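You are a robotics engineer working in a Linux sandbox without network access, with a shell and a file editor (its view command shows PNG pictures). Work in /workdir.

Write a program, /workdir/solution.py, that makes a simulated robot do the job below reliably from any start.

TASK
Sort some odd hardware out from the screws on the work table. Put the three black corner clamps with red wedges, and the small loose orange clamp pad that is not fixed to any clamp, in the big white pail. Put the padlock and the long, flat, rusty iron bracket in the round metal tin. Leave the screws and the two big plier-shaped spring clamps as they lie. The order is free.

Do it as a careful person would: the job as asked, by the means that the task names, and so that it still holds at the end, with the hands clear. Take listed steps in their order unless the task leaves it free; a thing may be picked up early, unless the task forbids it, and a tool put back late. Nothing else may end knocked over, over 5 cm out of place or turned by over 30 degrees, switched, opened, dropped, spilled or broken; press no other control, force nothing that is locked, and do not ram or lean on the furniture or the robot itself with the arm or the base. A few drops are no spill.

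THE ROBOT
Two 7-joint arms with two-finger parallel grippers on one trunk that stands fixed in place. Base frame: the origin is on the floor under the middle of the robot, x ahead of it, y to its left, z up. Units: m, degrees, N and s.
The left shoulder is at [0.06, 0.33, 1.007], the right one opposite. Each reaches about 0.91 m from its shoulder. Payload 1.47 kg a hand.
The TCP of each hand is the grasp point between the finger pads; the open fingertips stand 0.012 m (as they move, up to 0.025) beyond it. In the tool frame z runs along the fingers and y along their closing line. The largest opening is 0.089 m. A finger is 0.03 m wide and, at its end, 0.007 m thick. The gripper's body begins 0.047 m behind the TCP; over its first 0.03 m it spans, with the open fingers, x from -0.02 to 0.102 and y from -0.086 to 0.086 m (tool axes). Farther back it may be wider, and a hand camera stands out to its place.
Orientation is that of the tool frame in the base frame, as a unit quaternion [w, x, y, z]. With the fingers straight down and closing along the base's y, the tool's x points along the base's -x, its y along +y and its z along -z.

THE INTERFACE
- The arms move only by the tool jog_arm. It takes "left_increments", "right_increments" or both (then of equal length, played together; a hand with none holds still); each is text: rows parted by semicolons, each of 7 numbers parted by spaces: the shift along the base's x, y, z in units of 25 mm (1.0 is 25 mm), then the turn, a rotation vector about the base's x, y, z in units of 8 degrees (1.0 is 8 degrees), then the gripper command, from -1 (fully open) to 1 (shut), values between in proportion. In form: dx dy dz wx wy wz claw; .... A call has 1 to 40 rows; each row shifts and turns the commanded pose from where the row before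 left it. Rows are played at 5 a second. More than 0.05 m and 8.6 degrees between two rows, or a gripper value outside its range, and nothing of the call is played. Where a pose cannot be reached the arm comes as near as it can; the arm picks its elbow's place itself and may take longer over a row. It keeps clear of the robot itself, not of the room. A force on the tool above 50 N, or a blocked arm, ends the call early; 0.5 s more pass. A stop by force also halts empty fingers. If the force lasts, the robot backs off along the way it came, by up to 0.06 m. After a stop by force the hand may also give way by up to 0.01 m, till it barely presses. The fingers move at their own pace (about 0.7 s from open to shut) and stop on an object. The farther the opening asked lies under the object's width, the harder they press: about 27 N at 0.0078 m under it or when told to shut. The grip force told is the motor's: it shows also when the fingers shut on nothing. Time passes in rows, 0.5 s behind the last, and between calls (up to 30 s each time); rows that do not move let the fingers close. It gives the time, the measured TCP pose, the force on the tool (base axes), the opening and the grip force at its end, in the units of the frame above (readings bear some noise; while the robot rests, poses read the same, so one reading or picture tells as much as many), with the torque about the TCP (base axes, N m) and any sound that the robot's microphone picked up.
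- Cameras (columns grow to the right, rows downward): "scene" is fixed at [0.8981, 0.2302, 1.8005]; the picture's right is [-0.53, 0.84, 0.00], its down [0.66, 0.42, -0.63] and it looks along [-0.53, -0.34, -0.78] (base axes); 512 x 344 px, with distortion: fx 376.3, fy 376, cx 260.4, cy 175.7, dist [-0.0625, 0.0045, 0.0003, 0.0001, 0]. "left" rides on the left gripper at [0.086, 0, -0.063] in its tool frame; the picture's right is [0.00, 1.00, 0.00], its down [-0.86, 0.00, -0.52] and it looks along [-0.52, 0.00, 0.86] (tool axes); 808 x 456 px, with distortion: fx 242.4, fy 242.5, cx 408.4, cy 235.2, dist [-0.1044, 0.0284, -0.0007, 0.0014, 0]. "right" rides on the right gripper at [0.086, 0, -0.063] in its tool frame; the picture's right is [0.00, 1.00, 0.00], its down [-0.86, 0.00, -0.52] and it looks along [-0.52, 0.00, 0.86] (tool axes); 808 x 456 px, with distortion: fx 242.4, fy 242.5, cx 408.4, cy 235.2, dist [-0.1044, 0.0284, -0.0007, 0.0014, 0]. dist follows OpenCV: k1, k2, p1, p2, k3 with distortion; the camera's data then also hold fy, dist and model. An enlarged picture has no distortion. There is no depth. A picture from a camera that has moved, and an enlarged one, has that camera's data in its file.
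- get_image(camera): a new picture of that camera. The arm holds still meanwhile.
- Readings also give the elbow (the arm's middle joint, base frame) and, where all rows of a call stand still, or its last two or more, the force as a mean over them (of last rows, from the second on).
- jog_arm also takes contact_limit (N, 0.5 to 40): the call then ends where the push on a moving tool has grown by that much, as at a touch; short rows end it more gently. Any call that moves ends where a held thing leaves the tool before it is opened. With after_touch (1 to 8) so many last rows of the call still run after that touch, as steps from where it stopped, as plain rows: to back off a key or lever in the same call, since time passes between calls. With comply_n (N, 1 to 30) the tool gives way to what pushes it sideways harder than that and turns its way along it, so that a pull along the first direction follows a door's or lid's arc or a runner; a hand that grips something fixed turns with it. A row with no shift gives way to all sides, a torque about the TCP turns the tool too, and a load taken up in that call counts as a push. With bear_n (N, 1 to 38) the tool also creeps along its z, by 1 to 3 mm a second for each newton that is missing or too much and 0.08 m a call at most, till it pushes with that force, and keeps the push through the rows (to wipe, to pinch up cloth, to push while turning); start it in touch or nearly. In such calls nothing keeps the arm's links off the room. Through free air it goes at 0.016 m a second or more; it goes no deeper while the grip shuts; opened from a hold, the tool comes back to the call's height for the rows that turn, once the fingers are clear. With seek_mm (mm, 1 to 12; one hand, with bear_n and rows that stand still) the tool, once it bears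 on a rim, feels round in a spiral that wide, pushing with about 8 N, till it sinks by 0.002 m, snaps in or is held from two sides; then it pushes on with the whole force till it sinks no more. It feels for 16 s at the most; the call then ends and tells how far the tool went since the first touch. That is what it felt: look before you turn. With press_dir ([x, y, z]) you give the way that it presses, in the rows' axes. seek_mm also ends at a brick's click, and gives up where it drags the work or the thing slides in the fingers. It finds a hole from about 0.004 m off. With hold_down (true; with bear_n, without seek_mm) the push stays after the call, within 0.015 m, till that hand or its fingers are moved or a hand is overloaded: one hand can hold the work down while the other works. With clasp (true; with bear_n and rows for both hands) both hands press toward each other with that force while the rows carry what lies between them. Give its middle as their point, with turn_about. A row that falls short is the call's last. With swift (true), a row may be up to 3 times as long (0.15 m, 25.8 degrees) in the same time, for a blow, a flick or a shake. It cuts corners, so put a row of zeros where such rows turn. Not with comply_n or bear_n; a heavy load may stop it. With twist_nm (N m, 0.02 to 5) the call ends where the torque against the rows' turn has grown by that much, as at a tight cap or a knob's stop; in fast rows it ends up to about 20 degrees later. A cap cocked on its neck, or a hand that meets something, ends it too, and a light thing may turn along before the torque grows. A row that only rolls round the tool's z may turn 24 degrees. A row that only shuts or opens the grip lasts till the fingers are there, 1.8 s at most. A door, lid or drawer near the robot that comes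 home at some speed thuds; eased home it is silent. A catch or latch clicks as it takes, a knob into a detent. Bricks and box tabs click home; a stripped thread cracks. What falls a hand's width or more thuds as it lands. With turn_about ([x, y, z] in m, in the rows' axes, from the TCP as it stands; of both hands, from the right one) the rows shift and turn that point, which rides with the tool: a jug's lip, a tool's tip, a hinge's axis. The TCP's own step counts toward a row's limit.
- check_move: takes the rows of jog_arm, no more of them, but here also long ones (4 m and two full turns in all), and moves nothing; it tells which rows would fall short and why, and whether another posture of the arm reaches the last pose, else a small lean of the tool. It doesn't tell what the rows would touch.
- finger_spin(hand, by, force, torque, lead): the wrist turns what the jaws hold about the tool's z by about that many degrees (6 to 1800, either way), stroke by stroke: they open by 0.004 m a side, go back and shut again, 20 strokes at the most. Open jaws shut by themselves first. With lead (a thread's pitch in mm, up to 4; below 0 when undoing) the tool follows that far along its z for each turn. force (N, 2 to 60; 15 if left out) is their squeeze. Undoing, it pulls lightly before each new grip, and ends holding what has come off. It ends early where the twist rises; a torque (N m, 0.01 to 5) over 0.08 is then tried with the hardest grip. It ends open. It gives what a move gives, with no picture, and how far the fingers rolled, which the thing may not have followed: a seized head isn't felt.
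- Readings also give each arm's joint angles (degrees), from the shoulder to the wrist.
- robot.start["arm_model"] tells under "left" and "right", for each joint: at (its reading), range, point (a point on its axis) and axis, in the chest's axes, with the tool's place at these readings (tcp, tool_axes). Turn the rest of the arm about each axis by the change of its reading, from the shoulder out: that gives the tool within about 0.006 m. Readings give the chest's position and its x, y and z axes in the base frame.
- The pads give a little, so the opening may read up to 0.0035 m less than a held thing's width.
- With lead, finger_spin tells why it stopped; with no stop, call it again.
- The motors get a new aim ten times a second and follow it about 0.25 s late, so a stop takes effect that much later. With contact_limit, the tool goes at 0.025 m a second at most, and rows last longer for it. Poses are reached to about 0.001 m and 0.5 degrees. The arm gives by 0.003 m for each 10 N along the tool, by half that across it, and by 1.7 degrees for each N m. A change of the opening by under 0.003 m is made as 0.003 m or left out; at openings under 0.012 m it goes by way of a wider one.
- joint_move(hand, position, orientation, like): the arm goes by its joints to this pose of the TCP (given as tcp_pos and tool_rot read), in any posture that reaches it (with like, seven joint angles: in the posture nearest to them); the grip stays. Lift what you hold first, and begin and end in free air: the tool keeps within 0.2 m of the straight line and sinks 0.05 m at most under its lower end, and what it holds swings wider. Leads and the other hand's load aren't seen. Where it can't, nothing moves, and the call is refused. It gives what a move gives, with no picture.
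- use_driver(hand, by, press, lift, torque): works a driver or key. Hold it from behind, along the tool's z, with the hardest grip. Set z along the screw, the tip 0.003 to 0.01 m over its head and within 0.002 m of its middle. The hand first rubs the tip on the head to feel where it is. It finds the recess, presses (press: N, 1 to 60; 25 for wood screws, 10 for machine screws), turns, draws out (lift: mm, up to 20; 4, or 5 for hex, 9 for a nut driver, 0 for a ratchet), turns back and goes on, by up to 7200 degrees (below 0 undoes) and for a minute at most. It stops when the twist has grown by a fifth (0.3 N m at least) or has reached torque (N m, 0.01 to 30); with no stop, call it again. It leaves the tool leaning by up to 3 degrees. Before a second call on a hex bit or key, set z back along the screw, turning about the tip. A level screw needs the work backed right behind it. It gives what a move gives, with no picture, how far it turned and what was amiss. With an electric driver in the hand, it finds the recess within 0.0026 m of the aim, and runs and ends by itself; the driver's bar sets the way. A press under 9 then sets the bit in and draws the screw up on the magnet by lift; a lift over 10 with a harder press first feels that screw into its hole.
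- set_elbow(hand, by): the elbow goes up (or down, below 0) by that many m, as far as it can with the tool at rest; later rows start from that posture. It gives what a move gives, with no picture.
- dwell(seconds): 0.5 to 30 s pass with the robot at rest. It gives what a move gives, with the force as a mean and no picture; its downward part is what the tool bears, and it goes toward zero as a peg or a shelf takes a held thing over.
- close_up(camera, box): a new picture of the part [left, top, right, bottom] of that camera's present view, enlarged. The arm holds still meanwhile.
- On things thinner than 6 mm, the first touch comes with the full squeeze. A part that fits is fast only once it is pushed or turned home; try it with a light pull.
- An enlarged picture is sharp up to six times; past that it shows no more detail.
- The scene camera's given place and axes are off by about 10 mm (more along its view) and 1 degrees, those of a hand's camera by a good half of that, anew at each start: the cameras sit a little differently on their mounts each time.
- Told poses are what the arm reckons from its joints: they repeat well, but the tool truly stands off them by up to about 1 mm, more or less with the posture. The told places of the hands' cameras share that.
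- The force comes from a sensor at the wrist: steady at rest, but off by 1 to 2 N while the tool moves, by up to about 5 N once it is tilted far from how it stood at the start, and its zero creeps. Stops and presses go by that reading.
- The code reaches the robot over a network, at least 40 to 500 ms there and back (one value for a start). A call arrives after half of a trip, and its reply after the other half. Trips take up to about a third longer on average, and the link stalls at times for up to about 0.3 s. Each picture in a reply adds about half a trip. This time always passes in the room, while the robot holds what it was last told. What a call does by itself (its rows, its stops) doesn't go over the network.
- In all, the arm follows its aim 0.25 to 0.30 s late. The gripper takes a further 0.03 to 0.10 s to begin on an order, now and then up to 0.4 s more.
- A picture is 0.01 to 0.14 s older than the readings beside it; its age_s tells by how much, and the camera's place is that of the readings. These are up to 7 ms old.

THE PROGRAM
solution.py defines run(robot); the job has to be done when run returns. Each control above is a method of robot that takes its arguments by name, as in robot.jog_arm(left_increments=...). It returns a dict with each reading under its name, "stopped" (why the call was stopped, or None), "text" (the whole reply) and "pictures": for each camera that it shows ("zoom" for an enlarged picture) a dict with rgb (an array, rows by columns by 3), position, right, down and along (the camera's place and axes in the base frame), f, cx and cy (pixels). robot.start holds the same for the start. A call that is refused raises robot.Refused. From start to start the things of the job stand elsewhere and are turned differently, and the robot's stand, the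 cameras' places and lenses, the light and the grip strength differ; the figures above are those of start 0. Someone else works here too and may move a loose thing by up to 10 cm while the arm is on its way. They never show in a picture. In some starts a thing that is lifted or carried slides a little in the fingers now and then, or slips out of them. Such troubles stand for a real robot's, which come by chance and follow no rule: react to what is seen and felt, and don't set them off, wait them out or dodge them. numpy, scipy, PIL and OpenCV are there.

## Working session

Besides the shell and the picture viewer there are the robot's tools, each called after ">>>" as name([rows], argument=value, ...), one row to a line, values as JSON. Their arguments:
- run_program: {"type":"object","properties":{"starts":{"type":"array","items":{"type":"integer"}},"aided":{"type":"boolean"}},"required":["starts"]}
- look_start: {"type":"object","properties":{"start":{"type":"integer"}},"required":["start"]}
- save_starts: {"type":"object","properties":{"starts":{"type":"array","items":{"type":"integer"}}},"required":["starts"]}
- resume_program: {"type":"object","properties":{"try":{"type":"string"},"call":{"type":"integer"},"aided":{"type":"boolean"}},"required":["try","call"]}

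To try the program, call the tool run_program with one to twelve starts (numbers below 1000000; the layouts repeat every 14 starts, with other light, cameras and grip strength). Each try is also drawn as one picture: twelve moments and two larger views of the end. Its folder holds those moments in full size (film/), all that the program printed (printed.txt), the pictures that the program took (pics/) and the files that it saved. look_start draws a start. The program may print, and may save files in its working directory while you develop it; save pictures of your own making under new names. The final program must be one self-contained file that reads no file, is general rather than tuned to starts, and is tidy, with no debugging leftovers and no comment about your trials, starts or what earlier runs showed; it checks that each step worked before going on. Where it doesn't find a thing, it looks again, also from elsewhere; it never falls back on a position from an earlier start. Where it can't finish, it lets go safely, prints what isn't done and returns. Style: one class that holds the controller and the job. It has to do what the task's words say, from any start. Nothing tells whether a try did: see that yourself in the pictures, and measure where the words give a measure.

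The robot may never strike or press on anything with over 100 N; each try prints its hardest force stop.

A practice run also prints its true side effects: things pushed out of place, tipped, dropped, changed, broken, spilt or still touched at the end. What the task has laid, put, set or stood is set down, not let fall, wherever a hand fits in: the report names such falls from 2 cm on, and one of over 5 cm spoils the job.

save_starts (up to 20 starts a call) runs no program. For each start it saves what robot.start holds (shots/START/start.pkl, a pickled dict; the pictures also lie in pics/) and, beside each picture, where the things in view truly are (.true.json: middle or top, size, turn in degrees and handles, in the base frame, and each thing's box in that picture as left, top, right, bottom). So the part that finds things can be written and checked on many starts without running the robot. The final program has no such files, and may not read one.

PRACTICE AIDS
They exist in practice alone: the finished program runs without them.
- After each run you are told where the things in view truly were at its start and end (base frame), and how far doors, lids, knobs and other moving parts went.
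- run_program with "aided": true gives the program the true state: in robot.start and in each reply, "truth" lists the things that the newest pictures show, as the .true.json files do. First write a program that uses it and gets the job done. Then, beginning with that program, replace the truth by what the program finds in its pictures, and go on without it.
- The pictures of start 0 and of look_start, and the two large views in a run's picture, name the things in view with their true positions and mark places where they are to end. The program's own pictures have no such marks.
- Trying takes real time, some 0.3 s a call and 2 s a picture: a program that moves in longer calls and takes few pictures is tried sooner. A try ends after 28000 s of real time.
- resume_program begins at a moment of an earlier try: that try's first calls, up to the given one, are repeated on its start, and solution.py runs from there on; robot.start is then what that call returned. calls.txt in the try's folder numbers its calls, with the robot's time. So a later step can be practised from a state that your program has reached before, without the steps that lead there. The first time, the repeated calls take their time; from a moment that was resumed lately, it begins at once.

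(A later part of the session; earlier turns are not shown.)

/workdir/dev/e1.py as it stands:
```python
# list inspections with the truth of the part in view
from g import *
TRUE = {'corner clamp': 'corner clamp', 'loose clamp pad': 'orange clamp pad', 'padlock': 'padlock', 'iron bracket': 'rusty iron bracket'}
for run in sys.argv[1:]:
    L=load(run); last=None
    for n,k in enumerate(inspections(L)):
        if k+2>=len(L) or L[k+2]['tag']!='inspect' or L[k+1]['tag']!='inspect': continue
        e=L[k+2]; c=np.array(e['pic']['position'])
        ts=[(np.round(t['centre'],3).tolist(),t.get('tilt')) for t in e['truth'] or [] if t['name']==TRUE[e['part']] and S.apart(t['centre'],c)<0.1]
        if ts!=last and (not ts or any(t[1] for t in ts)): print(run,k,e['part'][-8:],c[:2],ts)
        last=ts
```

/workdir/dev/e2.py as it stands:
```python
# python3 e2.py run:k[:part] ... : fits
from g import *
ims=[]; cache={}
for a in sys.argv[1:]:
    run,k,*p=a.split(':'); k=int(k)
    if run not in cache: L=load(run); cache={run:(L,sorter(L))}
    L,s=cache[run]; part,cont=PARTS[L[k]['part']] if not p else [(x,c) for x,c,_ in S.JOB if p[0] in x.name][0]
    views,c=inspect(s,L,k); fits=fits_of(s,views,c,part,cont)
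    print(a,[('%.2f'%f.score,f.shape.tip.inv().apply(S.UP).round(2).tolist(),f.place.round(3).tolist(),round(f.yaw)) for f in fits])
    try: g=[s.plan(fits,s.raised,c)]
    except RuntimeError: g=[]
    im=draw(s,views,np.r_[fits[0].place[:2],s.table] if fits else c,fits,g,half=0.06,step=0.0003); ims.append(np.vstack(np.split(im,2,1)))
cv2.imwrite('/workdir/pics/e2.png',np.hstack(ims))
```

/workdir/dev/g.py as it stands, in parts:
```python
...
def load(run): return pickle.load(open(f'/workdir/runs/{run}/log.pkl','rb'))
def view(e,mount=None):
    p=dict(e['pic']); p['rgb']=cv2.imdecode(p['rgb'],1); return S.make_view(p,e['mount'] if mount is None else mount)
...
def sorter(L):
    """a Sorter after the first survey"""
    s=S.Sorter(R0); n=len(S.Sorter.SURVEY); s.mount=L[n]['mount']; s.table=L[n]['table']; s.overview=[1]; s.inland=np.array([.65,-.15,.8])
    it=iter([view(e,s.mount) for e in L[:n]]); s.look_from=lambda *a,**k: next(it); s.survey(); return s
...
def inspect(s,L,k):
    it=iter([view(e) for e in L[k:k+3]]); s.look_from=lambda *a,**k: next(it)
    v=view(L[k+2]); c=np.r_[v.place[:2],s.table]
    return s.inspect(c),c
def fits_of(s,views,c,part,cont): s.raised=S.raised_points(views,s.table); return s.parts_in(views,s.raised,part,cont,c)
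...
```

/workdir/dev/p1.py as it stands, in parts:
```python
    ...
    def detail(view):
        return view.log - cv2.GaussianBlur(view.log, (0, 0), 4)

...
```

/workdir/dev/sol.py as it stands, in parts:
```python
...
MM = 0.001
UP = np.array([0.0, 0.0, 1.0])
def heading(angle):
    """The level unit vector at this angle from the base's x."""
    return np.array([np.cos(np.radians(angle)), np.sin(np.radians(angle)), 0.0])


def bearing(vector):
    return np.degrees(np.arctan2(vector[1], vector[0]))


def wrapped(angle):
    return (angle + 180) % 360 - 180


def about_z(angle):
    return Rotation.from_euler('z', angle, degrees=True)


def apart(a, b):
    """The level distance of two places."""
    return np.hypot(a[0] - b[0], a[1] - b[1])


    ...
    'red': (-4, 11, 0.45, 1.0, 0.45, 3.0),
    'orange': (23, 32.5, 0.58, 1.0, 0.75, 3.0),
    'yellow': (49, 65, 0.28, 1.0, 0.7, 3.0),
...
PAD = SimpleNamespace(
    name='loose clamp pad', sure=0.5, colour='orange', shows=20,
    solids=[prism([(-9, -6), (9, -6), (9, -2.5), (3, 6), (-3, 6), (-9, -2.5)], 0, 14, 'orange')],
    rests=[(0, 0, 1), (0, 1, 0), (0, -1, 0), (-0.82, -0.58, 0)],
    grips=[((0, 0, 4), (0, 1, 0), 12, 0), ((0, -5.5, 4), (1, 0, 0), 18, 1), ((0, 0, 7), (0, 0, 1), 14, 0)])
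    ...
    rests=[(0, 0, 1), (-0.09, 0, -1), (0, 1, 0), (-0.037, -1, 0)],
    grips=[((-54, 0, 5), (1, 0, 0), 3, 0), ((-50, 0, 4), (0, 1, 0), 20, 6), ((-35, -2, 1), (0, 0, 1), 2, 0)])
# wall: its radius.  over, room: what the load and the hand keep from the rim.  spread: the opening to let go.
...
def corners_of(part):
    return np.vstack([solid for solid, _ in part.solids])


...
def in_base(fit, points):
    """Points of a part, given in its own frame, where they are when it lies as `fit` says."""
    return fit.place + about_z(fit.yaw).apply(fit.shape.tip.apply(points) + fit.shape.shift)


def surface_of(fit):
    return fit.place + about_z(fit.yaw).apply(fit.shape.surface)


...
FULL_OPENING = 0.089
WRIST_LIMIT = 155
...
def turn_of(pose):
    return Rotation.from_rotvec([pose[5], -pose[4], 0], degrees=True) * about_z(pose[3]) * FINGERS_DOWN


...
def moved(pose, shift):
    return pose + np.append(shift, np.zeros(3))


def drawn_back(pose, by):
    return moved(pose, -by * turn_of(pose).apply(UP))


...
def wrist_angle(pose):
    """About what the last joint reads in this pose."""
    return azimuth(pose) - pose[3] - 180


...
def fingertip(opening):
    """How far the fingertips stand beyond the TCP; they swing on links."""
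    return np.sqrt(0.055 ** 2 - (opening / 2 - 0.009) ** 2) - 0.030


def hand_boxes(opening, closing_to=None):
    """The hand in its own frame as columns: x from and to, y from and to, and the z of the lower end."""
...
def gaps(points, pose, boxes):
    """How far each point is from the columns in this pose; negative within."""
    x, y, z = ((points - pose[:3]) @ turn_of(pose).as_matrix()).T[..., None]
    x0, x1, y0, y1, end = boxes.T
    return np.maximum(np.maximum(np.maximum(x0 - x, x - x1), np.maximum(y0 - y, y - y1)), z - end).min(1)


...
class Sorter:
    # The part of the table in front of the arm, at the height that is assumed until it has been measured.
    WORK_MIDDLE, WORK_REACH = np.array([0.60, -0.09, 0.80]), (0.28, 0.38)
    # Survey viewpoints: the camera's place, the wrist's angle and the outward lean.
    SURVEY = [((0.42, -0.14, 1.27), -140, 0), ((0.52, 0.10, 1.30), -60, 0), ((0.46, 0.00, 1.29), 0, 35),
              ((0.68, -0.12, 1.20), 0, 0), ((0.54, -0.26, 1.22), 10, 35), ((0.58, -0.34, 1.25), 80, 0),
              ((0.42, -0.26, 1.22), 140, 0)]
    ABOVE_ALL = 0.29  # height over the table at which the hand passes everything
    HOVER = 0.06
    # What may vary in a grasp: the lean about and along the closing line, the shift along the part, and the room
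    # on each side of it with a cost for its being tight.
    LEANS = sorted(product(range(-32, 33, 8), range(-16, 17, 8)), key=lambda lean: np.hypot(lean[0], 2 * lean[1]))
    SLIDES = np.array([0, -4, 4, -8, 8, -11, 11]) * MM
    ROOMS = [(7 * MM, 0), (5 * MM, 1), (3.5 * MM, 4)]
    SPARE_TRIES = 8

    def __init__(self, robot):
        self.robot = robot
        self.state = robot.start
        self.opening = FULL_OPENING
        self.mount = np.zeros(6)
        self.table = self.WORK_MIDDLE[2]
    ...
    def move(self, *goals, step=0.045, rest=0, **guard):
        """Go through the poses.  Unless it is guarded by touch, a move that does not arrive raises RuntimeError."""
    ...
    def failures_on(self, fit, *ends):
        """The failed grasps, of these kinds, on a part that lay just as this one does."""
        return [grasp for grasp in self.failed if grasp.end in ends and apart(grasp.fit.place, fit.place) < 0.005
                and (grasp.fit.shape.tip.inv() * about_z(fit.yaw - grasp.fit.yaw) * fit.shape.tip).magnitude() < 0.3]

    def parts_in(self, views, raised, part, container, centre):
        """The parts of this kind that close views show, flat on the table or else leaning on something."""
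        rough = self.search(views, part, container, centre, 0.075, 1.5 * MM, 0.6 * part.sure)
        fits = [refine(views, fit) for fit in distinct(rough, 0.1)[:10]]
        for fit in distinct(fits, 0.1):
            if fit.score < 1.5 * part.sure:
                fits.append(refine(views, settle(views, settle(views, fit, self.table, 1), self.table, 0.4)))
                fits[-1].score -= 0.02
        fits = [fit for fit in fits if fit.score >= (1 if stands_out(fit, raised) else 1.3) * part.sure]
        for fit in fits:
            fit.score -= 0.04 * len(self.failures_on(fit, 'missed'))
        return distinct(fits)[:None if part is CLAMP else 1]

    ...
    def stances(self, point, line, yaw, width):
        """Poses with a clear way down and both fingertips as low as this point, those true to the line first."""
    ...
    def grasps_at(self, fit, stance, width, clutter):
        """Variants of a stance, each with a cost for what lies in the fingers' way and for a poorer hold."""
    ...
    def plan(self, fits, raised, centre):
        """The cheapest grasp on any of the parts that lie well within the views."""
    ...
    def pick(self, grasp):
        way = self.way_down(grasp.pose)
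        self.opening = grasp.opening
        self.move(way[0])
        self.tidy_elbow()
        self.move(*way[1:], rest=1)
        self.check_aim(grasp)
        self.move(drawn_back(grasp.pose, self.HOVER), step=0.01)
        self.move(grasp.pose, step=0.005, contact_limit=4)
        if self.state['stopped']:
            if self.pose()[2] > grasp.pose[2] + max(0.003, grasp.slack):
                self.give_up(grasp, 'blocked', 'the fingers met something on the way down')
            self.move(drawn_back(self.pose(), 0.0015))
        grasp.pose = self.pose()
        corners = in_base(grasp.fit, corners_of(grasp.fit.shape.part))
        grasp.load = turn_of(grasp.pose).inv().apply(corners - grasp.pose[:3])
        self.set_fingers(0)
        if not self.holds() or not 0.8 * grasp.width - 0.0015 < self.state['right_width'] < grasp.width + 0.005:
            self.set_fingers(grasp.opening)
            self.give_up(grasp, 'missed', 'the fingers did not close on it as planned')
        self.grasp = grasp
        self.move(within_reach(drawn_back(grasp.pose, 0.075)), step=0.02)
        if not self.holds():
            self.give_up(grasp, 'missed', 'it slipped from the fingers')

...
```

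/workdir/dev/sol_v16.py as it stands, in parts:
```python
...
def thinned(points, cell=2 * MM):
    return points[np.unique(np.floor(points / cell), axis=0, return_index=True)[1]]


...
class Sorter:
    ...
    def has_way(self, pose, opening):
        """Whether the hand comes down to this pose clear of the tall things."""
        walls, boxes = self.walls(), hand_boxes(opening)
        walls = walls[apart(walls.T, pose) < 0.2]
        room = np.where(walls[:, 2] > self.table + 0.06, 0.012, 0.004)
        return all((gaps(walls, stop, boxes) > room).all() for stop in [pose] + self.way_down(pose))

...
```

```bash
cd /workdir; cat > dev/drops.py <<'EOF'
# one line per event, compact
import sys,re
for run in sys.argv[1:]:
    print(run); out=[]
    for l in open(f'/workdir/runs/{run}/detail.txt'):
        l=l.strip(); w=l.split()
        if 'DROP' in l: out.append('\n %s DROP %s'%(w[0],' '.join(w[2:]).replace('corner clamp','clamp').replace('loose clamp ','')))
        elif 'located' in l: out.append('L:'+('-' if 'None' in l else ','.join('%s%s(%s)t%s'%m for m in re.findall(r"'0(\.\d+) (\w+) \(0([^)]*),-?\d+\) e\([^)]*t(\d+)\)",l)) or l[:80]))
        elif 'survey table' in l: out.append('SURVEY')
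        elif ' plan ' in l: out.append('c%sw%s'%(w[3],w[5]))
        elif 'touch' in l: out.append('touch'+w[3])
        elif 'arrived' in l: out.append('ARR' if 'True' in l else 'arr?')
        elif ' == ' in l: out.append('=='+w[-1]+'\n')
        elif 'JUMP' in l: pass
        elif 'MOVE' in l: pass
        elif not w[0].isdigit() and 'own drop' not in l: out.append('<'+l.split(': ')[-1].replace('the fingers ','')[:22]+'>')
    print(' '.join(out))
EOF
python3 dev/drops.py 018_start12 018_start13 018_start1 018_start3
```

```text
018_start12
SURVEY L:.85r0(.414,-0.283)t0 c1.2w18 
 85 DROP pad [ 0.482 -0.161 0.905] L:- SURVEY L:- SURVEY L:- ==1
 ==1
 L:.63r0(.593,-0.090)t0,.62r0(.642,-0.061)t0,.60r0(.576,-0.147)t0 c1.4w52 
 266 DROP clamp [0.494 0.089 1.092] arr? L:.38F8(.531,0.126)t9 c12.1w24 touch+1.8 ARR L:.66r0(.593,-0.090)t0,.63r0(.642,-0.061)t0 c2.0w52 
 381 DROP clamp [0.502 0.051 0.908] L:.55r0(.491,0.098)t0 c5.4w52 ARR L:.64r0(.593,-0.090)t0 c1.8w52 
 495 DROP clamp [ 0.55 -0.007 0.917] L:.53F18(.541,0.066)t18 c1.7w52 ARR ==0
 L:.70r0(.635,-0.238)t0 c4.2w38 
 617 DROP padlock [ 0.415 -0.122 0.917] ARR ==0
 L:- SURVEY L:- SURVEY L:- ==1
 ==1
 L:.85r0(.462,0.019)t0 c12.8w3 
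 784 DROP iron bracket [ 0.456 -0.025 0.943] L:- SURVEY L:- SURVEY L:.74r0(.382,-0.057)t180 c0.1w3 <did not close on it as> L:- SURVEY L:- SURVEY L:.72r0(.382,-0.061)t180 <there is no room for t> L:.68F0(.382,-0.057)t180 c6.2w20 <did not close on it as> L:.64F0(.382,-0.057)t180 c6.4w3 <did not close on it as> ==1
 ==1
 L:- SURVEY L:- SURVEY L:.72r0(.382,-0.061)t180 <there is no room for t> L:- SURVEY L:- SURVEY L:.72r0(.382,-0.061)t180 <there is no room for t> L:- SURVEY L:- SURVEY L:.73r0(.382,-0.061)t180 <there is no room for t> ==1
 ==1

018_start13
SURVEY L:.86r0(.444,-0.284)t0 c0.1w12 
 88 DROP pad [0.516 0.076 1.075] arr? L:.84r0(.555,0.015)t0 c1.6w12 ARR ==0
 L:.63r0(.642,-0.138)t0,.62r0(.692,-0.109)t0,.58r0(.625,-0.195)t0 c2.1w52 
 179 DROP clamp [ 0.618 -0.05 0.908] L:.64r0(.646,-0.142)t0,.57r0(.620,-0.056)t7 c2.3w24 ARR L:.65r0(.646,-0.142)t0,.59r0(.626,-0.195)t0 c3.5w52 
 270 DROP clamp [ 0.633 -0.111 0.917] L:.65r0(.633,-0.120)t0,.59r0(.626,-0.195)t0 c2.0w76 ARR L:.61r0(.626,-0.195)t0 c3.2w52 
 361 DROP clamp [0.472 0.147 1.087] ARR ==0
 L:.72r0(.684,-0.288)t0 c10.3w38 
 402 DROP padlock [ 0.465 -0.17 0.916] ARR ==0
 L:.86r0(.512,-0.030)t0 c0.4w3 
 451 DROP iron bracket [ 0.555 -0.029 0.914] L:.90r0(.514,-0.031)t0 c0.4w3 ARR ==0

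018_start1
SURVEY L:.86r0(.446,-0.324)t0 c0.2w12 
 82 DROP pad [ 0.448 -0.324 0.904] L:.83r0(.441,-0.332)t180 c0.0w12 ARR ==0
 L:.62r0(.642,-0.138)t0,.60r0(.692,-0.109)t0,.57r0(.625,-0.195)t0 c2.1w52 
 178 DROP clamp [ 0.667 -0.09 0.908] L:.60r0(.640,-0.141)t0,.52r3(.685,-0.113)t90,.37r0(.615,-0.183)t0 c2.8w42 <it is no longer where > L:.61r0(.640,-0.140)t0,.58r0(.626,-0.195)t0,.50r3(.685,-0.113)t90 c3.0w42 ARR L:.63r0(.639,-0.141)t0,.58r0(.626,-0.195)t0 c4.6w52 
 309 DROP clamp [ 0.56 -0.015 0.914] L:.65r0(.639,-0.141)t0 c2.0w76 ARR L:- SURVEY L:.49F117(.634,0.018)t118 c2.6w76 
 462 DROP clamp [0.567 0.005 0.91 ] L:.58F1(.616,-0.023)t1 c0.0w52 ARR ==0
 L:.72r0(.697,-0.299)t0 c0.2w38 
 574 DROP padlock [ 0.639 -0.264 0.907] L:.72r0(.692,-0.300)t0 c0.6w38 ARR ==0
 L:.85r0(.459,-0.017)t0 c0.4w3 
 682 DROP iron bracket [ 0.499 -0.035 0.92 ] L:.81F0(.442,-0.032)t0 c1.6w3 ARR ==0

018_start3
SURVEY L:.82r0(.438,-0.074)t0 c1.3w18 
 71 DROP pad [ 0.534 -0.006 0.905] L:- SURVEY L:.78r1(.525,-0.099)t90 c43.4w18 touch+17.5 <met something on the w> L:.79r1(.525,-0.099)t90 c52.7w18 touch+17.5 <met something on the w> L:.80r1(.525,-0.099)t90 c40.2w14 touch+16.5 <met something on the w> L:.81r1(.525,-0.099)t90 c62.5w14 touch+16.2 <met something on the w> L:.80r1(.525,-0.099)t90 c63.4w18 touch+17.2 <met something on the w> L:.81r1(.525,-0.099)t90 c55.0w14 touch+16.3 <met something on the w> ==1
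 ==1
 L:.65r0(.643,-0.139)t0,.63r0(.692,-0.109)t0,.60r0(.625,-0.195)t0 c1.4w52 touch+4.8 
 339 DROP clamp [0.47 0.147 1.085] ARR L:.67r0(.642,-0.139)t0,.65r0(.691,-0.110)t0 c2.0w76 ARR L:.65r0(.692,-0.110)t0 c1.3w24 <the held thing left th> L:.64r0(.693,-0.112)t0 c1.3w24 
 457 DROP clamp [ 0.599 -0.018 0.902] L:.45F158(.621,-0.015)t159 c0.6w52 ARR ==0
 L:.70r0(.684,-0.288)t0 c8.5w38 
 543 DROP padlock [ 0.686 -0.289 0.904] L:.70r0(.682,-0.291)t0 c0.4w38 ARR ==0
 L:.79r1(.525,-0.099)t90 c63.6w18 touch+18.2 <met something on the w> L:.79r1(.525,-0.099)t90 c77.2w18 touch+13.9 <met something on the w> L:.84r1(.525,-0.099)t90 c69.6w14 touch+16.3 <met something on the w> L:.82r1(.525,-0.099)t90 c75.5w14 touch+19.1 <met something on the w> L:.83r1(.525,-0.099)t90 c81.2w18 touch+18.0 <met something on the w> L:.83r1(.525,-0.099)t90 c79.6w14 touch+16.5 <met something on the w> L:.83r1(.525,-0.099)t90 c83.7w14 touch+19.2 <met something on the w> L:.84r1(.525,-0.099)t90 c90.0w18 touch+17.3 <met something on the w> L:.84r1(.525,-0.099)t90 c87.0w14 touch+16.2 <met something on the w> ==1
 ==1
 L:.83r0(.512,-0.030)t0 c0.4w3 
 892 DROP iron bracket [ 0.456 -0.126 0.97 ] ARR ==0
```

```bash
cd /workdir/dev; python3 e1.py 018_start3 018_start12 | cut -c1-150 | head -30; ls -l --time-style=full-iso ../runs/018_*/log.pkl | awk '{print $5,$7,$9}'
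```

```text
018_start3 11 lamp pad [ 0.534 -0.005] [([0.527, -0.099, 0.806], 90)]
018_start3 67 er clamp [ 0.599 -0.017] [([0.626, -0.013, 0.827], 159)]
018_start3 83 lamp pad [ 0.525 -0.099] [([0.527, -0.099, 0.806], 90)]
018_start12 11 lamp pad [ 0.481 -0.161] [([0.468, -0.153, 0.806], 90)]
018_start12 39 er clamp [0.493 0.089] [([0.532, 0.128, 0.821], 9)]
018_start12 55 er clamp [0.49  0.098] [([0.446, 0.183, 0.826], 90), ([0.492, 0.099, 0.817], 0)]
018_start12 65 er clamp [ 0.55  -0.008] [([0.542, 0.069, 0.823], 18)]
018_start12 87 lamp pad [ 0.468 -0.155] [([0.468, -0.153, 0.806], 90)]
018_start12 104  bracket [ 0.455 -0.026] [([0.383, -0.059, 0.796], 180)]
018_start12 117  bracket [ 0.79  -0.269] []
018_start12 130  bracket [ 0.396 -0.062] [([0.383, -0.059, 0.796], 180)]
018_start12 150  bracket [ 0.791 -0.273] []
018_start12 163  bracket [ 0.397 -0.064] [([0.383, -0.059, 0.796], 180)]
018_start12 169  bracket [ 0.794 -0.258] []
018_start12 172  bracket [ 0.381 -0.062] [([0.383, -0.059, 0.796], 180)]
018_start12 193  bracket [ 0.79  -0.271] []
018_start12 206  bracket [ 0.396 -0.062] [([0.383, -0.059, 0.796], 180)]
018_start12 209  bracket [ 0.794 -0.255] []
018_start12 212  bracket [ 0.382 -0.063] [([0.383, -0.059, 0.796], 180)]
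018_start12 225  bracket [ 0.789 -0.271] []
018_start12 238  bracket [ 0.395 -0.063] [([0.383, -0.059, 0.796], 180)]
018_start12 244  bracket [ 0.794 -0.256] []
018_start12 247  bracket [ 0.382 -0.062] [([0.383, -0.059, 0.796], 180)]
018_start12 260  bracket [ 0.789 -0.27 ] []
018_start12 273  bracket [ 0.398 -0.063] [([0.383, -0.059, 0.796], 180)]
49957784 16:18:07.524863527 ../runs/018_start1/log.pkl
153426628 18:09:09.581107020 ../runs/018_start12/log.pkl
36546581 15:12:02.572718611 ../runs/018_start13/log.pkl
62526636 16:01:14.260826493 ../runs/018_start3/log.pkl
```

```bash
cd /workdir/dev; python3 e2.py 018_start3:21 018_start12:87 018_start12:172
```

```text
018_start3:21 [('0.78', [0.0, 1.0, 0.0], [0.525, -0.1, 0.8], 332)]
018_start12:87 []
018_start12:172 []
```

View /workdir/pics/e2.png

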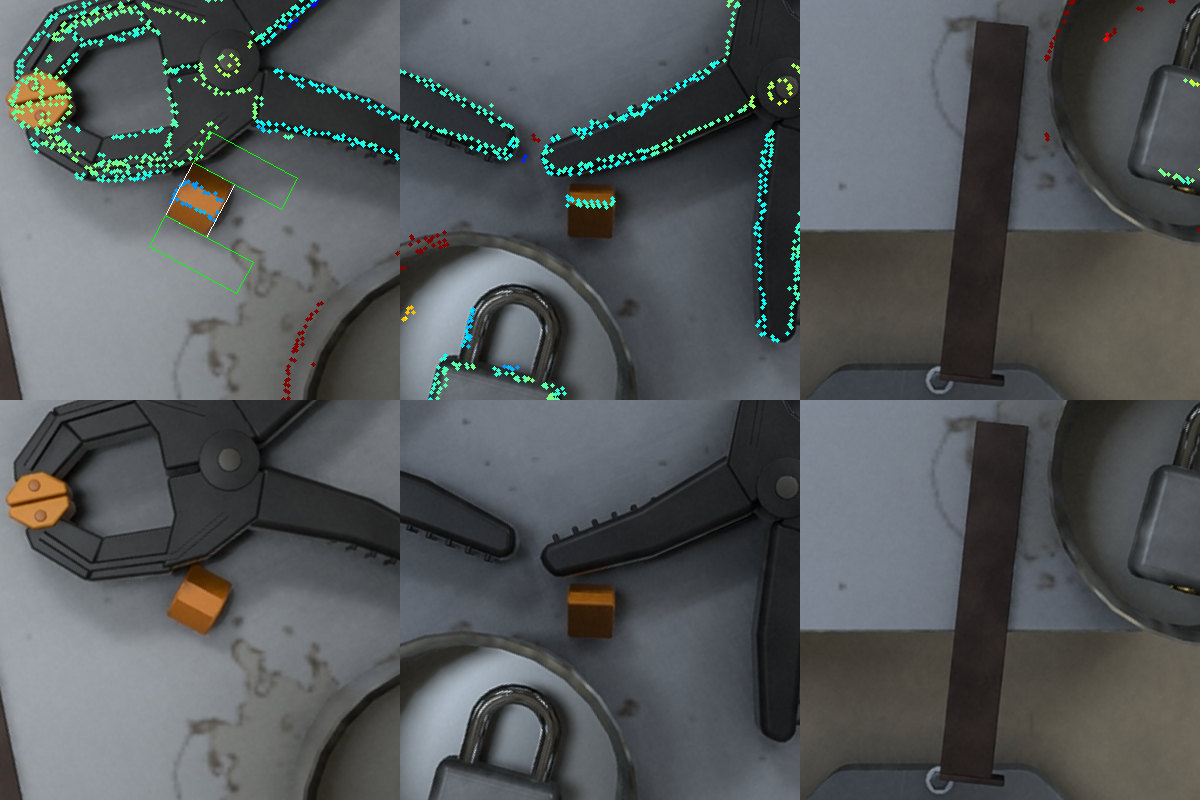

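```bash
cd /workdir/dev; cat > e9.py <<'EOF'
from g import *
import gc
for run,ks in (('018_start12',(7,11,87)),('018_start3',(21,)),('017_start10',(21,)),('017_start9',(21,))):
    L=load(run)
    for k in ks:
        for e in L[k:k+3:2]:
            v=view(e); t=[t for t in e['truth'] if t['name']=='orange clamp pad'][0]
            rgb=cv2.GaussianBlur(v.rgb.astype('f4'),(0,0),.7); _,sa,va=cv2.split(cv2.cvtColor(rgb,cv2.COLOR_RGB2HSV)); gr=(sa<.15)&(va>60)&(va<235); rgb/=np.median(rgb[gr],0)
            q=(np.array(t['centre'])+[0,0,.003]-v.place)@v.axes@v.lens.T; x,y=(q[:2]/q[2]).astype(int); r=int(v.lens[0,0]*.005/.38)
            h=cv2.cvtColor(rgb,cv2.COLOR_RGB2HSV)[y-r:y+r,x-r:x+r].reshape(-1,3); h=h[h[:,1]>.4]
            print(run,k,np.percentile(h,[15,50,85],axis=0).T.round(2).tolist())
    del L; gc.collect()
EOF
python3 e9.py; sed -n '/def stances/,/def give_up/p' sol.py
```

```text
018_start12 7 [[25.94, 28.35, 28.83], [0.69, 0.78, 0.79], [0.94, 1.31, 1.33]]
018_start12 7 [[27.92, 30.01, 30.36], [0.76, 0.83, 0.85], [1.19, 1.47, 1.48]]
018_start12 11 [[26.71, 27.64, 29.94], [0.79, 0.81, 0.91], [0.41, 0.45, 1.19]]
018_start12 11 [[27.49, 28.31, 29.83], [0.79, 0.84, 0.9], [0.44, 0.83, 1.25]]
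018_start12 87 [[26.57, 27.47, 29.07], [0.76, 0.82, 0.9], [0.4, 0.45, 1.13]]
018_start12 87 [[27.01, 27.85, 29.84], [0.8, 0.85, 0.91], [0.42, 0.63, 1.19]]
018_start3 21 [[28.71, 29.39, 29.67], [0.79, 0.81, 0.87], [1.03, 1.52, 1.57]]
018_start3 21 [[26.49, 27.15, 30.13], [0.68, 0.7, 0.97], [0.78, 1.57, 1.69]]
017_start10 21 [[27.01, 28.63, 29.37], [0.74, 0.82, 0.96], [0.65, 0.98, 1.39]]
017_start10 21 [[28.18, 29.19, 30.08], [0.77, 0.85, 0.96], [0.65, 1.03, 1.43]]
017_start9 21 [[30.81, 31.15, 31.51], [0.93, 0.94, 0.95], [1.37, 1.38, 1.4]]
017_start9 21 [[29.53, 30.05, 30.5], [0.88, 0.9, 0.91], [1.41, 1.43, 1.49]]
    def stances(self, point, line, yaw, width):
        """Poses with a clear way down and both fingertips as low as this point, those true to the line first."""
        along, across = heading(yaw)[:2], heading(yaw + 90)[:2]
        slope = np.degrees(np.arctan(line[2] / (line[:2] @ across)))
        for pitch, roll in self.LEANS:
            pose = within_reach(np.r_[point + 0.07 * UP, yaw, pitch * along + (slope + roll) * across])
            askew = pose[4:] @ across - slope
            pose[:3] = point - fingertip(width) * turn_of(pose).apply(UP) - abs(np.radians(askew)) * width / 2 * UP
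            if self.has_way(pose, width + 0.010):
                yield pose, (pitch ** 2 + 4 * askew ** 2 + (slope + roll) ** 2 / 10) / 50

    def grasps_at(self, fit, stance, width, clutter):
        """Variants of a stance, each with a cost for what lies in the fingers' way and for a poorer hold."""
        own, axes = surface_of(fit), turn_of(stance).as_matrix()
        failures = self.failures_on(fit, 'blocked', 'missed')
        spare = stance[2] + axes[2] @ (0, 0, fingertip(width)) - np.abs(axes[2]) @ (0.010, width / 2 + 0.007, 0)
        spare -= self.table + 2.5 * MM
        depths = [depth for depth in (0, 4 * MM, 8 * MM) if depth < spare] or [spare]
        for slide, depth, (room, risk) in product(self.SLIDES, depths, self.ROOMS):
            pose, opening = moved(stance, slide * heading(stance[3]) - depth * UP), min(width + 2 * room, FULL_OPENING)
            if gaps(own, pose, hand_boxes(opening)).min() < 1.5 * MM:
                continue
            near = np.clip(1 - gaps(clutter, pose, hand_boxes(opening, width)) / (4 * MM), 0, 1.5)
            cost = (near ** 2).sum() + risk + (slide / (7 * MM)) ** 2 + abs(wrist_angle(pose)) / 300
            cost += (depths[-1] - depth) / (8 * MM) + (min(depth, 0) / (2 * MM)) ** 2
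            cost += sum(2 + 10 * (apart(pose, other.pose) < 0.006) for other in failures
                        if abs(wrapped(2 * (pose[3] - other.pose[3]))) < 30)
            yield SimpleNamespace(fit=fit, pose=pose, width=width, opening=opening, cost=cost, slack=max(depth, 0))

    def grasps_on(self, fit, clutter):
        """All ways to grip one part."""
        clutter = clutter[cKDTree(surface_of(fit)[:, :2]).query(clutter[:, :2])[0] > 5.5 * MM]
        clutter = clutter[apart(clutter.T, fit.place) < 0.12]
        for point, line, width, drawback in fit.shape.part.grips:
            point, line = in_base(fit, np.array(point) * MM), (about_z(fit.yaw) * fit.shape.tip).apply(line)
            if abs(line[2]) > 0.55:
                continue
            drawback += 30 * (point[2] < self.table + 1.5 * MM)
            drawback += 3 * sum(other.end == 'missed' and other.width == width * MM for other in self.failed)
            for yaw in bearing(line) + np.arange(-630, 360, 180):
                if abs(wrist_angle(np.r_[point, yaw])) < WRIST_LIMIT:
                    for stance, awkward in islice(self.stances(point, line, yaw, width * MM), 3):
                        for grasp in self.grasps_at(fit, stance, width * MM, clutter):
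                            grasp.cost += drawback + awkward
                            yield grasp

    def plan(self, fits, raised, centre):
        """The cheapest grasp on any of the parts that lie well within the views."""
        grasps = []
        for fit in fits:
            if apart(fit.place, centre) < 0.07:
                others = [surface_of(other) for other in fits if other is not fit]
                grasps += self.grasps_on(fit, thinned(np.vstack([raised] + others)))
        for grasp in sorted(grasps, key=lambda grasp: grasp.cost):
            if self.has_way(grasp.pose, grasp.opening):
                return grasp
        raise RuntimeError('there is no room for the hand')

    def give_up(self, grasp, end, why):
```

```bash
cd /workdir/dev; python3 - <<'EOF'
s=open('sol.py').read()
def rep(a,b,n=1):
    global s
    assert s.count(a)==n,(a,s.count(a)); s=s.replace(a,b)
rep("'orange': (23, 32.5, 0.58, 1.0, 0.75, 3.0)","'orange': (23, 32.5, 0.63, 1.0, 0.38, 3.0)")
rep("grips=[((-54, 0, 5), (1, 0, 0), 3, 0), ((-50, 0, 4), (0, 1, 0), 20, 6), ((-35, -2, 1), (0, 0, 1), 2, 0)])",
    "grips=[((-54, 0, 5), (1, 0, 0), 3, 0), ((-50, 0, 4), (0, 1, 0), 20, 6), ((-35, -2, 1), (0, 0, 1), 2, 0),\n           ((-30, -2, 0), (0, 1, 0), 16, 0)])")
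a=s.index("    def grasps_at(self"); b=s.index("    def plan(self, fits")
s=s[:a]+'''    def grasps_at(self, fit, stance, span, clutter, grounded):
        """Variants of a stance, each with a cost for what lies in the fingers' way and for a poorer hold.

        A grounded grip is one for which the fingertips have to feel their way down to the table.
        """
        own, axes = surface_of(fit), turn_of(stance).as_matrix()
        failures = self.failures_on(fit, 'blocked', 'missed')
        spare = stance[2] + axes[2] @ (0, 0, fingertip(span)) - np.abs(axes[2]) @ (0.010, span / 2 + 0.007, 0)
        spare -= self.table + (-2 * MM if grounded else 2.5 * MM)
        depths = [depth for depth in (0, 4 * MM, 8 * MM) if depth < spare and not grounded] or [spare]
        slides = self.SLIDES if fit.shape.part is PAD else self.SLIDES[:-2]
        for slide, depth, (room, risk) in product(slides, depths, self.ROOMS):
            pose, opening = moved(stance, slide * heading(stance[3]) - depth * UP), min(span + 2 * room, FULL_OPENING)
            if gaps(own, pose, hand_boxes(opening)).min() < 1.5 * MM:
                continue
            near = np.clip(1 - gaps(clutter, pose, hand_boxes(opening, span)) / (4 * MM), 0, 1.5)
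            cost = (near ** 2).sum() + risk + (slide / (7 * MM)) ** 2 + abs(wrist_angle(pose)) / 300
            cost += (depths[-1] - depth) / (8 * MM) + (min(depth, 0) / (2 * MM)) ** 2 + 20 * grounded
            cost += sum(2 + 10 * (apart(pose, other.pose) < 0.006) for other in failures
                        if abs(wrapped(2 * (pose[3] - other.pose[3]))) < 30)
            yield SimpleNamespace(fit=fit, pose=pose, span=span, opening=opening, cost=cost,
                                  slack=5 * MM if grounded else max(depth, 3 * MM))

    def grasps_on(self, fit, clutter):
        """All ways to grip one part.  The small pad may be taken askew: it turns square as the fingers close."""
        part = fit.shape.part
        clutter = clutter[cKDTree(surface_of(fit)[:, :2]).query(clutter[:, :2])[0] > 5.5 * MM]
        clutter = clutter[apart(clutter.T, fit.place) < 0.12]
        for (point, line, width, drawback), skew in product(part.grips, self.SKEWS if part is PAD else [0]):
            point = in_base(fit, np.array(point) * MM)
            line = (about_z(fit.yaw + skew) * fit.shape.tip).apply(line)
            if abs(line[2]) > 0.55:
                continue
            width = span = width * MM
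            if skew:
                reaches = (in_base(fit, corners_of(part)) - point) @ line
                point, span = point + line * (reaches.max() + reaches.min()) / 2, np.ptp(reaches)
            drawback += skew ** 2 / 80 + 3 * sum(other.end == 'missed' and other.width == width for other in self.failed)
            for yaw in bearing(line) + np.arange(-630, 360, 180):
                if abs(wrist_angle(np.r_[point, yaw])) < WRIST_LIMIT:
                    for stance, awkward in islice(self.stances(point, line, yaw, span), 3):
                        for grasp in self.grasps_at(fit, stance, span, clutter, point[2] < self.table + 1.5 * MM):
                            grasp.cost, grasp.width = grasp.cost + drawback + awkward, width
                            yield grasp

'''+s[b:]
rep("    SLIDES = np.array([0, -4, 4, -8, 8, -11, 11]) * MM\n","    SLIDES = np.array([0, -4, 4, -8, 8, -11, 11, -14, 14]) * MM\n    SKEWS = [0, -20, 20, -36, 36]\n")
rep("""    # What may vary in a grasp: the lean about and along the closing line, the shift along the part, and the room
    # on each side of it with a cost for its being tight.""","""    # What may vary in a grasp: the lean about and along the closing line, the shift along the part, the angle to
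    # its faces, and the room on each side of it with a cost for its being tight.""")
rep("grasp.pose[2] + max(0.003, grasp.slack)","grasp.pose[2] + grasp.slack")
rep("self.move(drawn_back(self.pose(), 0.0015))","self.move(drawn_back(self.pose(), 0.001))")
rep("< self.state['right_width'] < grasp.width + 0.005","< self.state['right_width'] < grasp.span + 0.005")
rep("            drawback += skew ** 2 / 80 + 3 * sum(other.end == 'missed' and other.width == width for other in self.failed)\n","            misses = sum(other.end == 'missed' and other.width == width for other in self.failed)\n")
rep("grasp.cost, grasp.width = grasp.cost + drawback + awkward, width\n","grasp.cost += drawback + awkward + skew ** 2 / 80 + 3 * misses\n                            grasp.width = width\n")
open('sol.py','w').write(s)
EOF
awk 'length>120{print FILENAME": "FNR}' sol.py
sed -i "s/    try: g=\[s.plan(fits,s.raised,c)\]/    try: t=time.time(); g=[s.plan(fits,s.raised,c)]; print('   cost %.1f w%.0f span %.0f'%(g[0].cost,g[0].width*1e3,g[0].span*1e3),g[0].pose,time.time()-t)/" e2.py
python3 e2.py 018_start3:21 018_start12:87 017_start10:21 017_start8:18
```

```text
018_start3:21 [('0.79', [0.0, 1.0, 0.0], [0.525, -0.1, 0.8], 152)]
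   cost 23.2 w14 span 19 [   0.515   -0.095    0.831 -188.      -9.036   -6.809] 0.7189445495605469
018_start12:87 [('0.66', [-0.9, -0.43, 0.02], [0.466, -0.154, 0.799], -117)]
   cost 66.3 w14 span 19 [   0.472   -0.16     0.831 -201.066  -12.433   12.235] 1.3877203464508057
017_start10:21 [('0.74', [-0.93, -0.37, -0.01], [0.61, -0.127, 0.799], -67)]
   cost 101.0 w14 span 14 [   0.608   -0.13     0.831 -135.211   -0.349    0.352] 0.6083800792694092
017_start8:18 [('0.82', [0.0, 1.0, 0.0], [0.397, -0.144, 0.799], 15)]
   cost 21.3 w18 span 18 [  0.396  -0.141   0.822 -75.      0.      0.   ] 0.6568460464477539
```

View /workdir/pics/e2.png

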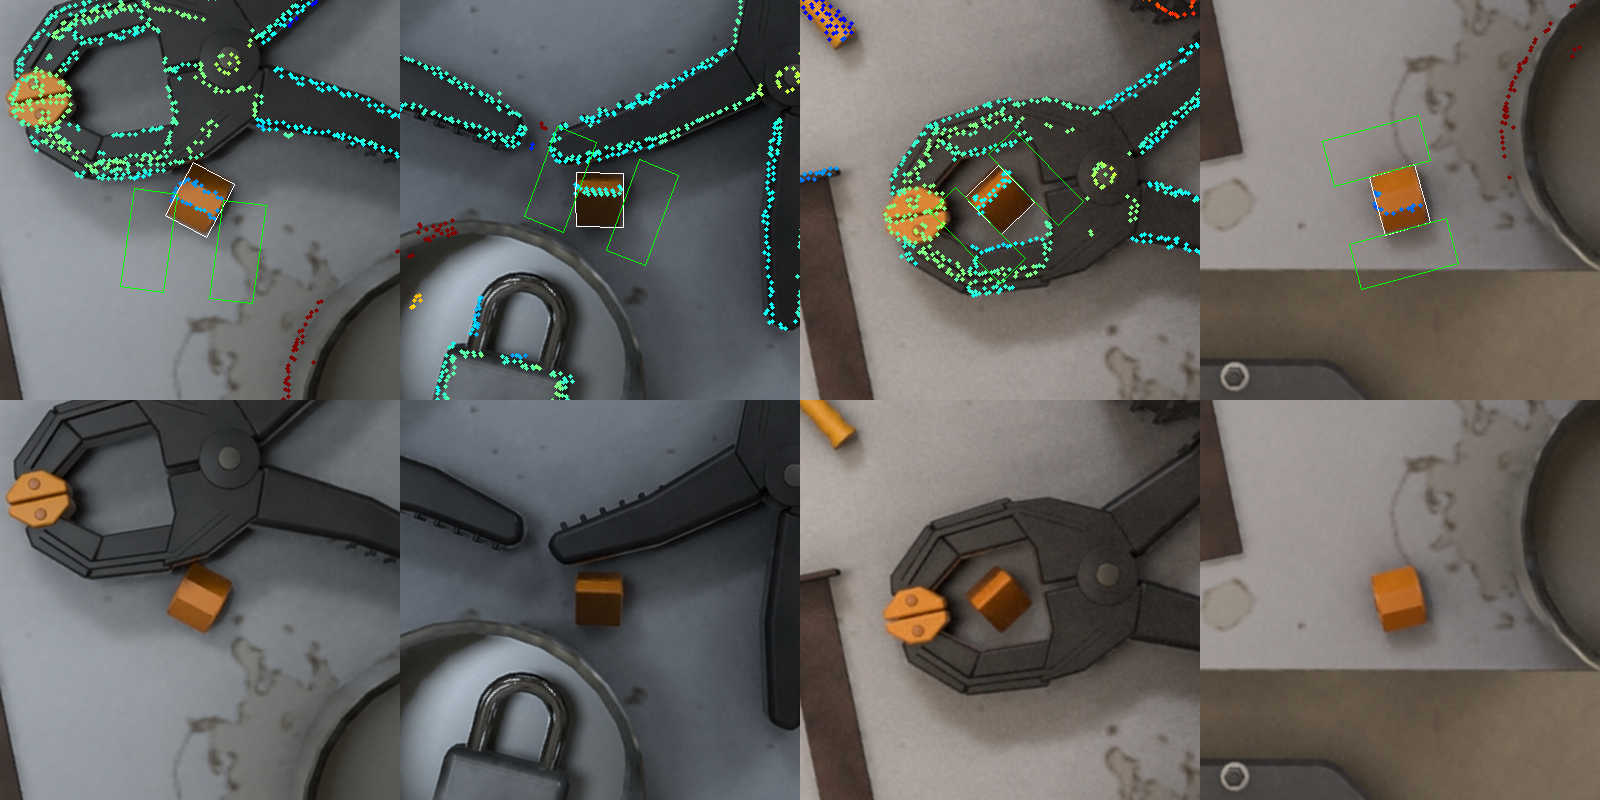

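```bash
cd /workdir/dev; export OMP_NUM_THREADS=1; (python3 e7.py 016_start2 016_start4 013_start0 > /tmp/a.txt 2>&1 &  python3 e7.py 016_start5 016_start6 014_start7 > /tmp/b.txt 2>&1; wait); cat /tmp/a.txt /tmp/b.txt | cut -c1-120; (python3 e8.py 018_start13 018_start1 > /tmp/a.txt 2>&1 &  python3 e8.py 018_start3 016_start5 > /tmp/b.txt 2>&1; wait); cat /tmp/a.txt /tmp/b.txt
```

```text
start2 7 p pad n1  0.84 e1 t0/0 | 0.1 w12 o26 lean [0. 0.] tip 4 2+0s
start2 13 clamp n3  0.64 e1 t0/0 0.62 e0 t0/0 0.59 e1 t0/0 | 2.2 w52 o66 lean [ 4. -7.] tip 11 3+1s
start2 19 clamp n2  0.64 e1 t0/0 0.58 e1 t0/0 | 1.8 w52 o66 lean [0. 0.] tip 19 3+1s
start2 25 clamp n1  0.65 e1 t0/0 | 2.0 w76 o89 lean [0. 0.] tip 8 3+0s
start2 31 dlock n1  0.71 e1 t0/0 | 0.1 w38 o52 lean [0. 0.] tip 5 2+0s
start2 37 acket n1  0.86 e1 t0/0 | 0.7 w3 o17 lean [0. 0.] tip 5 4+0s
start4 7 p pad n1  0.85 e1 t0/0 | 0.3 w12 o26 lean [0. 0.] tip 4 2+0s
start4 11 p pad n1  0.82 e1 t0/0 | 0.2 w12 o26 lean [0. 0.] tip 4 1+0s
start4 14 p pad n1  0.84 e1 t0/0 | 0.2 w12 o26 lean [0. 0.] tip 4 2+0s
start4 20 clamp n3  0.64 e1 t0/0 0.62 e2 t0/0 0.57 e1 t0/0 | 1.2 w52 o66 lean [0. 0.] tip 19 3+1s
start4 26 clamp n2  0.65 e1 t0/0 0.63 e1 t0/0 | 2.0 w76 o89 lean [0. 0.] tip 8 3+1s
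start4 32 clamp n1  0.65 e1 t0/0 | 1.3 w24 o38 lean [0. 0.] tip 3 3+0s
start4 38 dlock n1  0.71 e2 t0/0 | 0.2 w38 o52 lean [0. 0.] tip 5 2+0s
start4 44 acket n1  0.81F e1 t0/0 | 1.7 w3 o17 lean [-1.  8.] tip 4 5+0s
start0 7 p pad n1  0.80 e2 t0/0 | 0.3 w12 o26 lean [0. 0.] tip 4 2+0s
start0 13 dlock n1  0.71 e1 t0/0 | 0.2 w38 o52 lean [0. 0.] tip 5 2+0s
start0 19 acket n1  0.85 e2 t0/0 | 0.4 w3 o17 lean [0. 0.] tip 5 4+0s
start0 25 clamp n3  0.65 e1 t0/0 0.63 e2 t0/0 0.60 e1 t0/0 | 2.3 w52 o66 lean [ 4. -7.] tip 11 3+2s
start0 31 clamp n2  0.64 e1 t0/0 0.60 e1 t0/0 | 2.2 w76 o89 lean [0. 0.] tip 8 3+1s
start0 37 clamp n1  0.66 e1 t0/0 | 2.0 w76 o89 lean [0. 0.] tip 8 3+0s
start5 7 p pad n1  0.81 e1 t0/0 | 5.2 w12 o29 lean [0. 0.] tip 4 2+1s
start5 13 clamp n3  0.63 e1 t0/0 0.62 e2 t0/0 0.59 e1 t0/0 | 2.0 w52 o66 lean [ 4. -7.] tip 11 3+1s
start5 19 clamp n2  0.63 e1 t0/0 0.59 e1 t0/0 | 3.4 w52 o66 lean [0. 0.] tip 19 3+1s
start5 25 clamp n1  0.64 e1 t0/0 | 2.0 w76 o89 lean [0. 0.] tip 8 3+0s
start5 31 dlock n1  0.70 e2 t0/0 | 8.4 w38 o48 lean [0. 0.] tip 5 2+0s
start5 37 acket n1  0.86 e1 t0/0 | 0.4 w3 o17 lean [0. 0.] tip 5 4+0s
start6 7 p pad n1  0.85 e1 t0/0 | 0.2 w12 o26 lean [0. 0.] tip 4 2+0s
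start6 13 clamp n3  0.64 e0 t0/0 0.62 e1 t0/0 0.60 e0 t0/0 | 2.2 w52 o66 lean [ 4. -7.] tip 11 3+1s
start6 19 clamp n2  0.64 e0 t0/0 0.59 e1 t0/0 | 3.3 w52 o66 lean [0. 0.] tip 19 3+1s
start6 25 clamp n1  0.64 e1 t0/0 | 2.0 w76 o89 lean [0. 0.] tip 8 3+0s
start6 31 dlock n1  0.69 e1 t0/0 | 0.3 w38 o52 lean [0. 0.] tip 5 2+0s
start6 37 acket n1  0.85F e0 t0/0 | 0.4 w3 o17 lean [0. 0.] tip 4 4+0s
start7 7 p pad n1  0.84 e3 t0/0 | 0.3 w12 o26 lean [0. 0.] tip 4 2+0s
start7 13 clamp n3  0.64 e2 t0/0 0.62 e3 t0/0 0.58 e2 t0/0 | 2.1 w52 o66 lean [ 4. -7.] tip 11 3+1s
start7 19 clamp n2  0.64 e2 t0/0 0.57 e2 t0/0 | 2.8 w52 o66 lean [0. 0.] tip 19 3+1s
start7 25 clamp n1  0.66 e2 t0/0 | 1.8 w52 o66 lean [0. 0.] tip 19 3+0s
start7 31 dlock n1  0.72 e2 t0/0 | 4.1 w38 o52 lean [0. 0.] tip 5 2+0s
start7 37 acket n1  0.86 e2 t0/0 | 0.4 w3 o17 lean [0. 0.] tip 5 4+0s
018_start13 40
start1 25 padlock FALSE 0.42 e208 off81 [ 0.687 -0.091] True
018_start1 40
018_start3 36
016_start5 20
```

```bash
cd /workdir; grep plan runs/016_start5/detail.txt | head -1; grep plan runs/016_start4/detail.txt | tail -1; cd dev; sed -i 's/if fit.score < 1.5 \* part.sure:/if fit.score < part.sure + 0.18:/; s/name=.padlock., sure=0.42/name='"'padlock'"', sure=0.43/; s/skew \*\* 2 \/ 80/abs(skew) \/ 2/' sol.py; grep -n "abs(skew)\|sure=0.43\|0.18:" sol.py; python3 e2.py 016_start5:7 016_start4:44 018_start3:21; cd ..; cp dev/sol.py solution.py
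```

```text
60 plan cost 1.4 w 12 open 26 [0.408, -0.047, 0.829, -104.0, -1.935, -7.762] tip 4
353 plan cost 2.0 w 3 open 17 [0.413, -0.062, 0.83, -262.0, -1.113, 7.922] tip 5
101:    name='padlock', sure=0.43, colour='yellow', shows=15,
708:            if fit.score < part.sure + 0.18:
826:                            grasp.cost += drawback + awkward + abs(skew) / 2 + 3 * misses
016_start5:7 [('0.81', [0.0, 0.0, 1.0], [0.407, -0.051, 0.8], 255)]
   cost 8.6 w12 span 12 [   0.412   -0.044    0.83  -105.      -9.798   -5.657] 0.9022865295410156
016_start4:44 [('0.75', [0.0, 0.0, 1.0], [0.465, -0.047, 0.8], 8)]
   cost 2.0 w3 span 3 [   0.413   -0.062    0.83  -262.      -1.113    7.922] 0.19631028175354004
018_start3:21 [('0.79', [0.0, 1.0, 0.0], [0.525, -0.1, 0.8], 152)]
   cost 27.0 w18 span 18 [   0.519   -0.109    0.823 -118.       0.       0.   ] 0.7236824035644531
```

```bash
cd /workdir/dev; cat > e10.py <<'EOF'
from g import *
import sol_v16 as O
L=load('016_start5'); s=sorter(L); k=7
views,c=inspect(s,L,k); f=fits_of(s,views,c,S.PAD,S.PAIL)[0]
gs=sorted(s.grasps_on(f,S.thinned(s.raised)),key=lambda g:g.cost); seen=[]
for g in gs:
    key=(round(g.pose[3]),*g.pose[4:].round())
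    if key not in seen and len(seen)<6: seen.append(key); print('%.1f'%g.cost,g.width,g.pose,s.has_way(g.pose,g.opening))
print([x.place for x in s.stands.values()]); print(open('../runs/016_start5/detail.txt').read()[:420])
EOF
python3 e10.py
```

```text
8.2 0.012 [   0.411   -0.048    0.83  -105.      -9.798   -5.657] False
8.6 0.012 [   0.411   -0.048    0.83  -285.      -9.798   -5.657] False
10.2 0.012 [  0.406  -0.051   0.829 -85.      0.      0.   ] True
10.4 0.012 [   0.406   -0.051    0.829 -265.       0.       0.   ] True
11.5 0.012 [  0.406  -0.047   0.829 -85.      0.697  -7.97 ] True
11.7 0.012 [   0.406   -0.047    0.829 -265.       0.697   -7.97 ] True
[array([0.432, 0.188, 0.8  ]), array([ 0.416, -0.118,  0.8  ]), array([ 0.73 , -0.148,  0.8  ])]
29 survey table 0.7999 [ 5.8  3.2  4.4  3.3 -0.4 -2.3] ['0.35 r0 (0.432,0.188,0) e(-0.0,-2.0,90,t0)', '0.59 r0 (0.416,-0.118,0) e(-1.0,2.0,90,t0)', '0.34 r0 (0.730,-0.148,0) e(2.0,1.0,90,t0)']
60 located ['0.83 r0 (0.407,-0.050,256) e(-1.0,0.5,1,t0)']
60 plan cost 1.4 w 12 open 26 [0.408, -0.047, 0.829, -104.0, -1.935, -7.762] tip 4
67 hover 0.62 r0 (0.407,-0.050,255) e(-0.5,0.5,0,t0) shift [ 0.5 -0. ]
74 fingers 0 0
```

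```bash
cd /workdir/dev; python3 - <<'EOF'
s=open('sol.py').read()
a="            if self.has_way(pose, width + 0.010):\n"
assert a in s
s=s.replace(a,"            if any(self.has_way(moved(pose, slide * heading(yaw)), width + 0.010) for slide in (0, 0.008, -0.008)):\n")
open('sol.py','w').write(s)
EOF
export OMP_NUM_THREADS=1; python3 e2.py 016_start5:7 016_start5:31 018_start3:21 018_start12:87 017_start8:11 017_start8:18 017_start8:80 017_start8:108 017_start11:93 017_start11:14 | cut -c1-100; awk 'length>120{print FILENAME": "FNR}' sol.py; cd ..; cp dev/sol.py solution.py
```

```text
016_start5:7 [('0.81', [0.0, 0.0, 1.0], [0.407, -0.051, 0.8], 255)]
   cost 1.4 w12 span 12 [   0.409   -0.043    0.829 -105.       0.       0.   ] 1.6022427082061768
016_start5:31 [('0.70', [0.0, 0.0, 1.0], [0.635, -0.236, 0.8], 229)]
   cost 8.4 w38 span 38 [   0.636   -0.237    0.829 -221.       0.       0.   ] 0.05425763130187988
018_start3:21 [('0.79', [0.0, 1.0, 0.0], [0.525, -0.1, 0.8], 152)]
   cost 27.0 w18 span 18 [   0.519   -0.109    0.823 -118.       0.       0.   ] 1.0749421119689941
018_start12:87 [('0.66', [-0.9, -0.43, 0.02], [0.466, -0.154, 0.799], -117)]
   cost 101.4 w14 span 19 [   0.477   -0.158    0.831 -201.066  -15.309    4.769] 2.2694098949432373
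017_start8:11 [('0.83', [0.0, 1.0, 0.0], [0.406, -0.142, 0.799], 195)]
   cost 20.7 w14 span 22 [   0.413   -0.133    0.83  -129.      -5.035   -6.217] 1.2664518356323242
017_start8:18 [('0.82', [0.0, 1.0, 0.0], [0.397, -0.144, 0.799], 15)]
   cost 21.3 w18 span 18 [  0.396  -0.141   0.822 -75.      0.      0.   ] 1.1320264339447021
017_start8:80 [('0.42', [-0.24, 0.0, -0.97], [0.73, -0.188, 0.799], 328)]
   cost 12.0 w52 span 52 [  0.711  -0.176   0.831 -32.     20.353 -12.718] 1.773758888244629
017_start8:108 [('0.70', [0.0, 0.0, 1.0], [0.636, -0.337, 0.799], 230)]
   cost 13.9 w38 span 38 [   0.639   -0.34     0.828 -220.      -6.128    5.142] 0.04653215408325195
017_start11:93 [('0.71', [0.0, 0.0, 1.0], [0.686, -0.288, 0.8], 230)]
   cost 8.9 w38 span 38 [   0.689   -0.29     0.829 -220.      -6.128    5.142] 0.05866193771362305
017_start11:14 [('0.87', [0.0, 1.0, 0.0], [0.448, -0.305, 0.8], 141)]
   cost 5.8 w14 span 14 [   0.434   -0.294    0.83  -219.       6.217   -5.035] 0.36850666999816895
```

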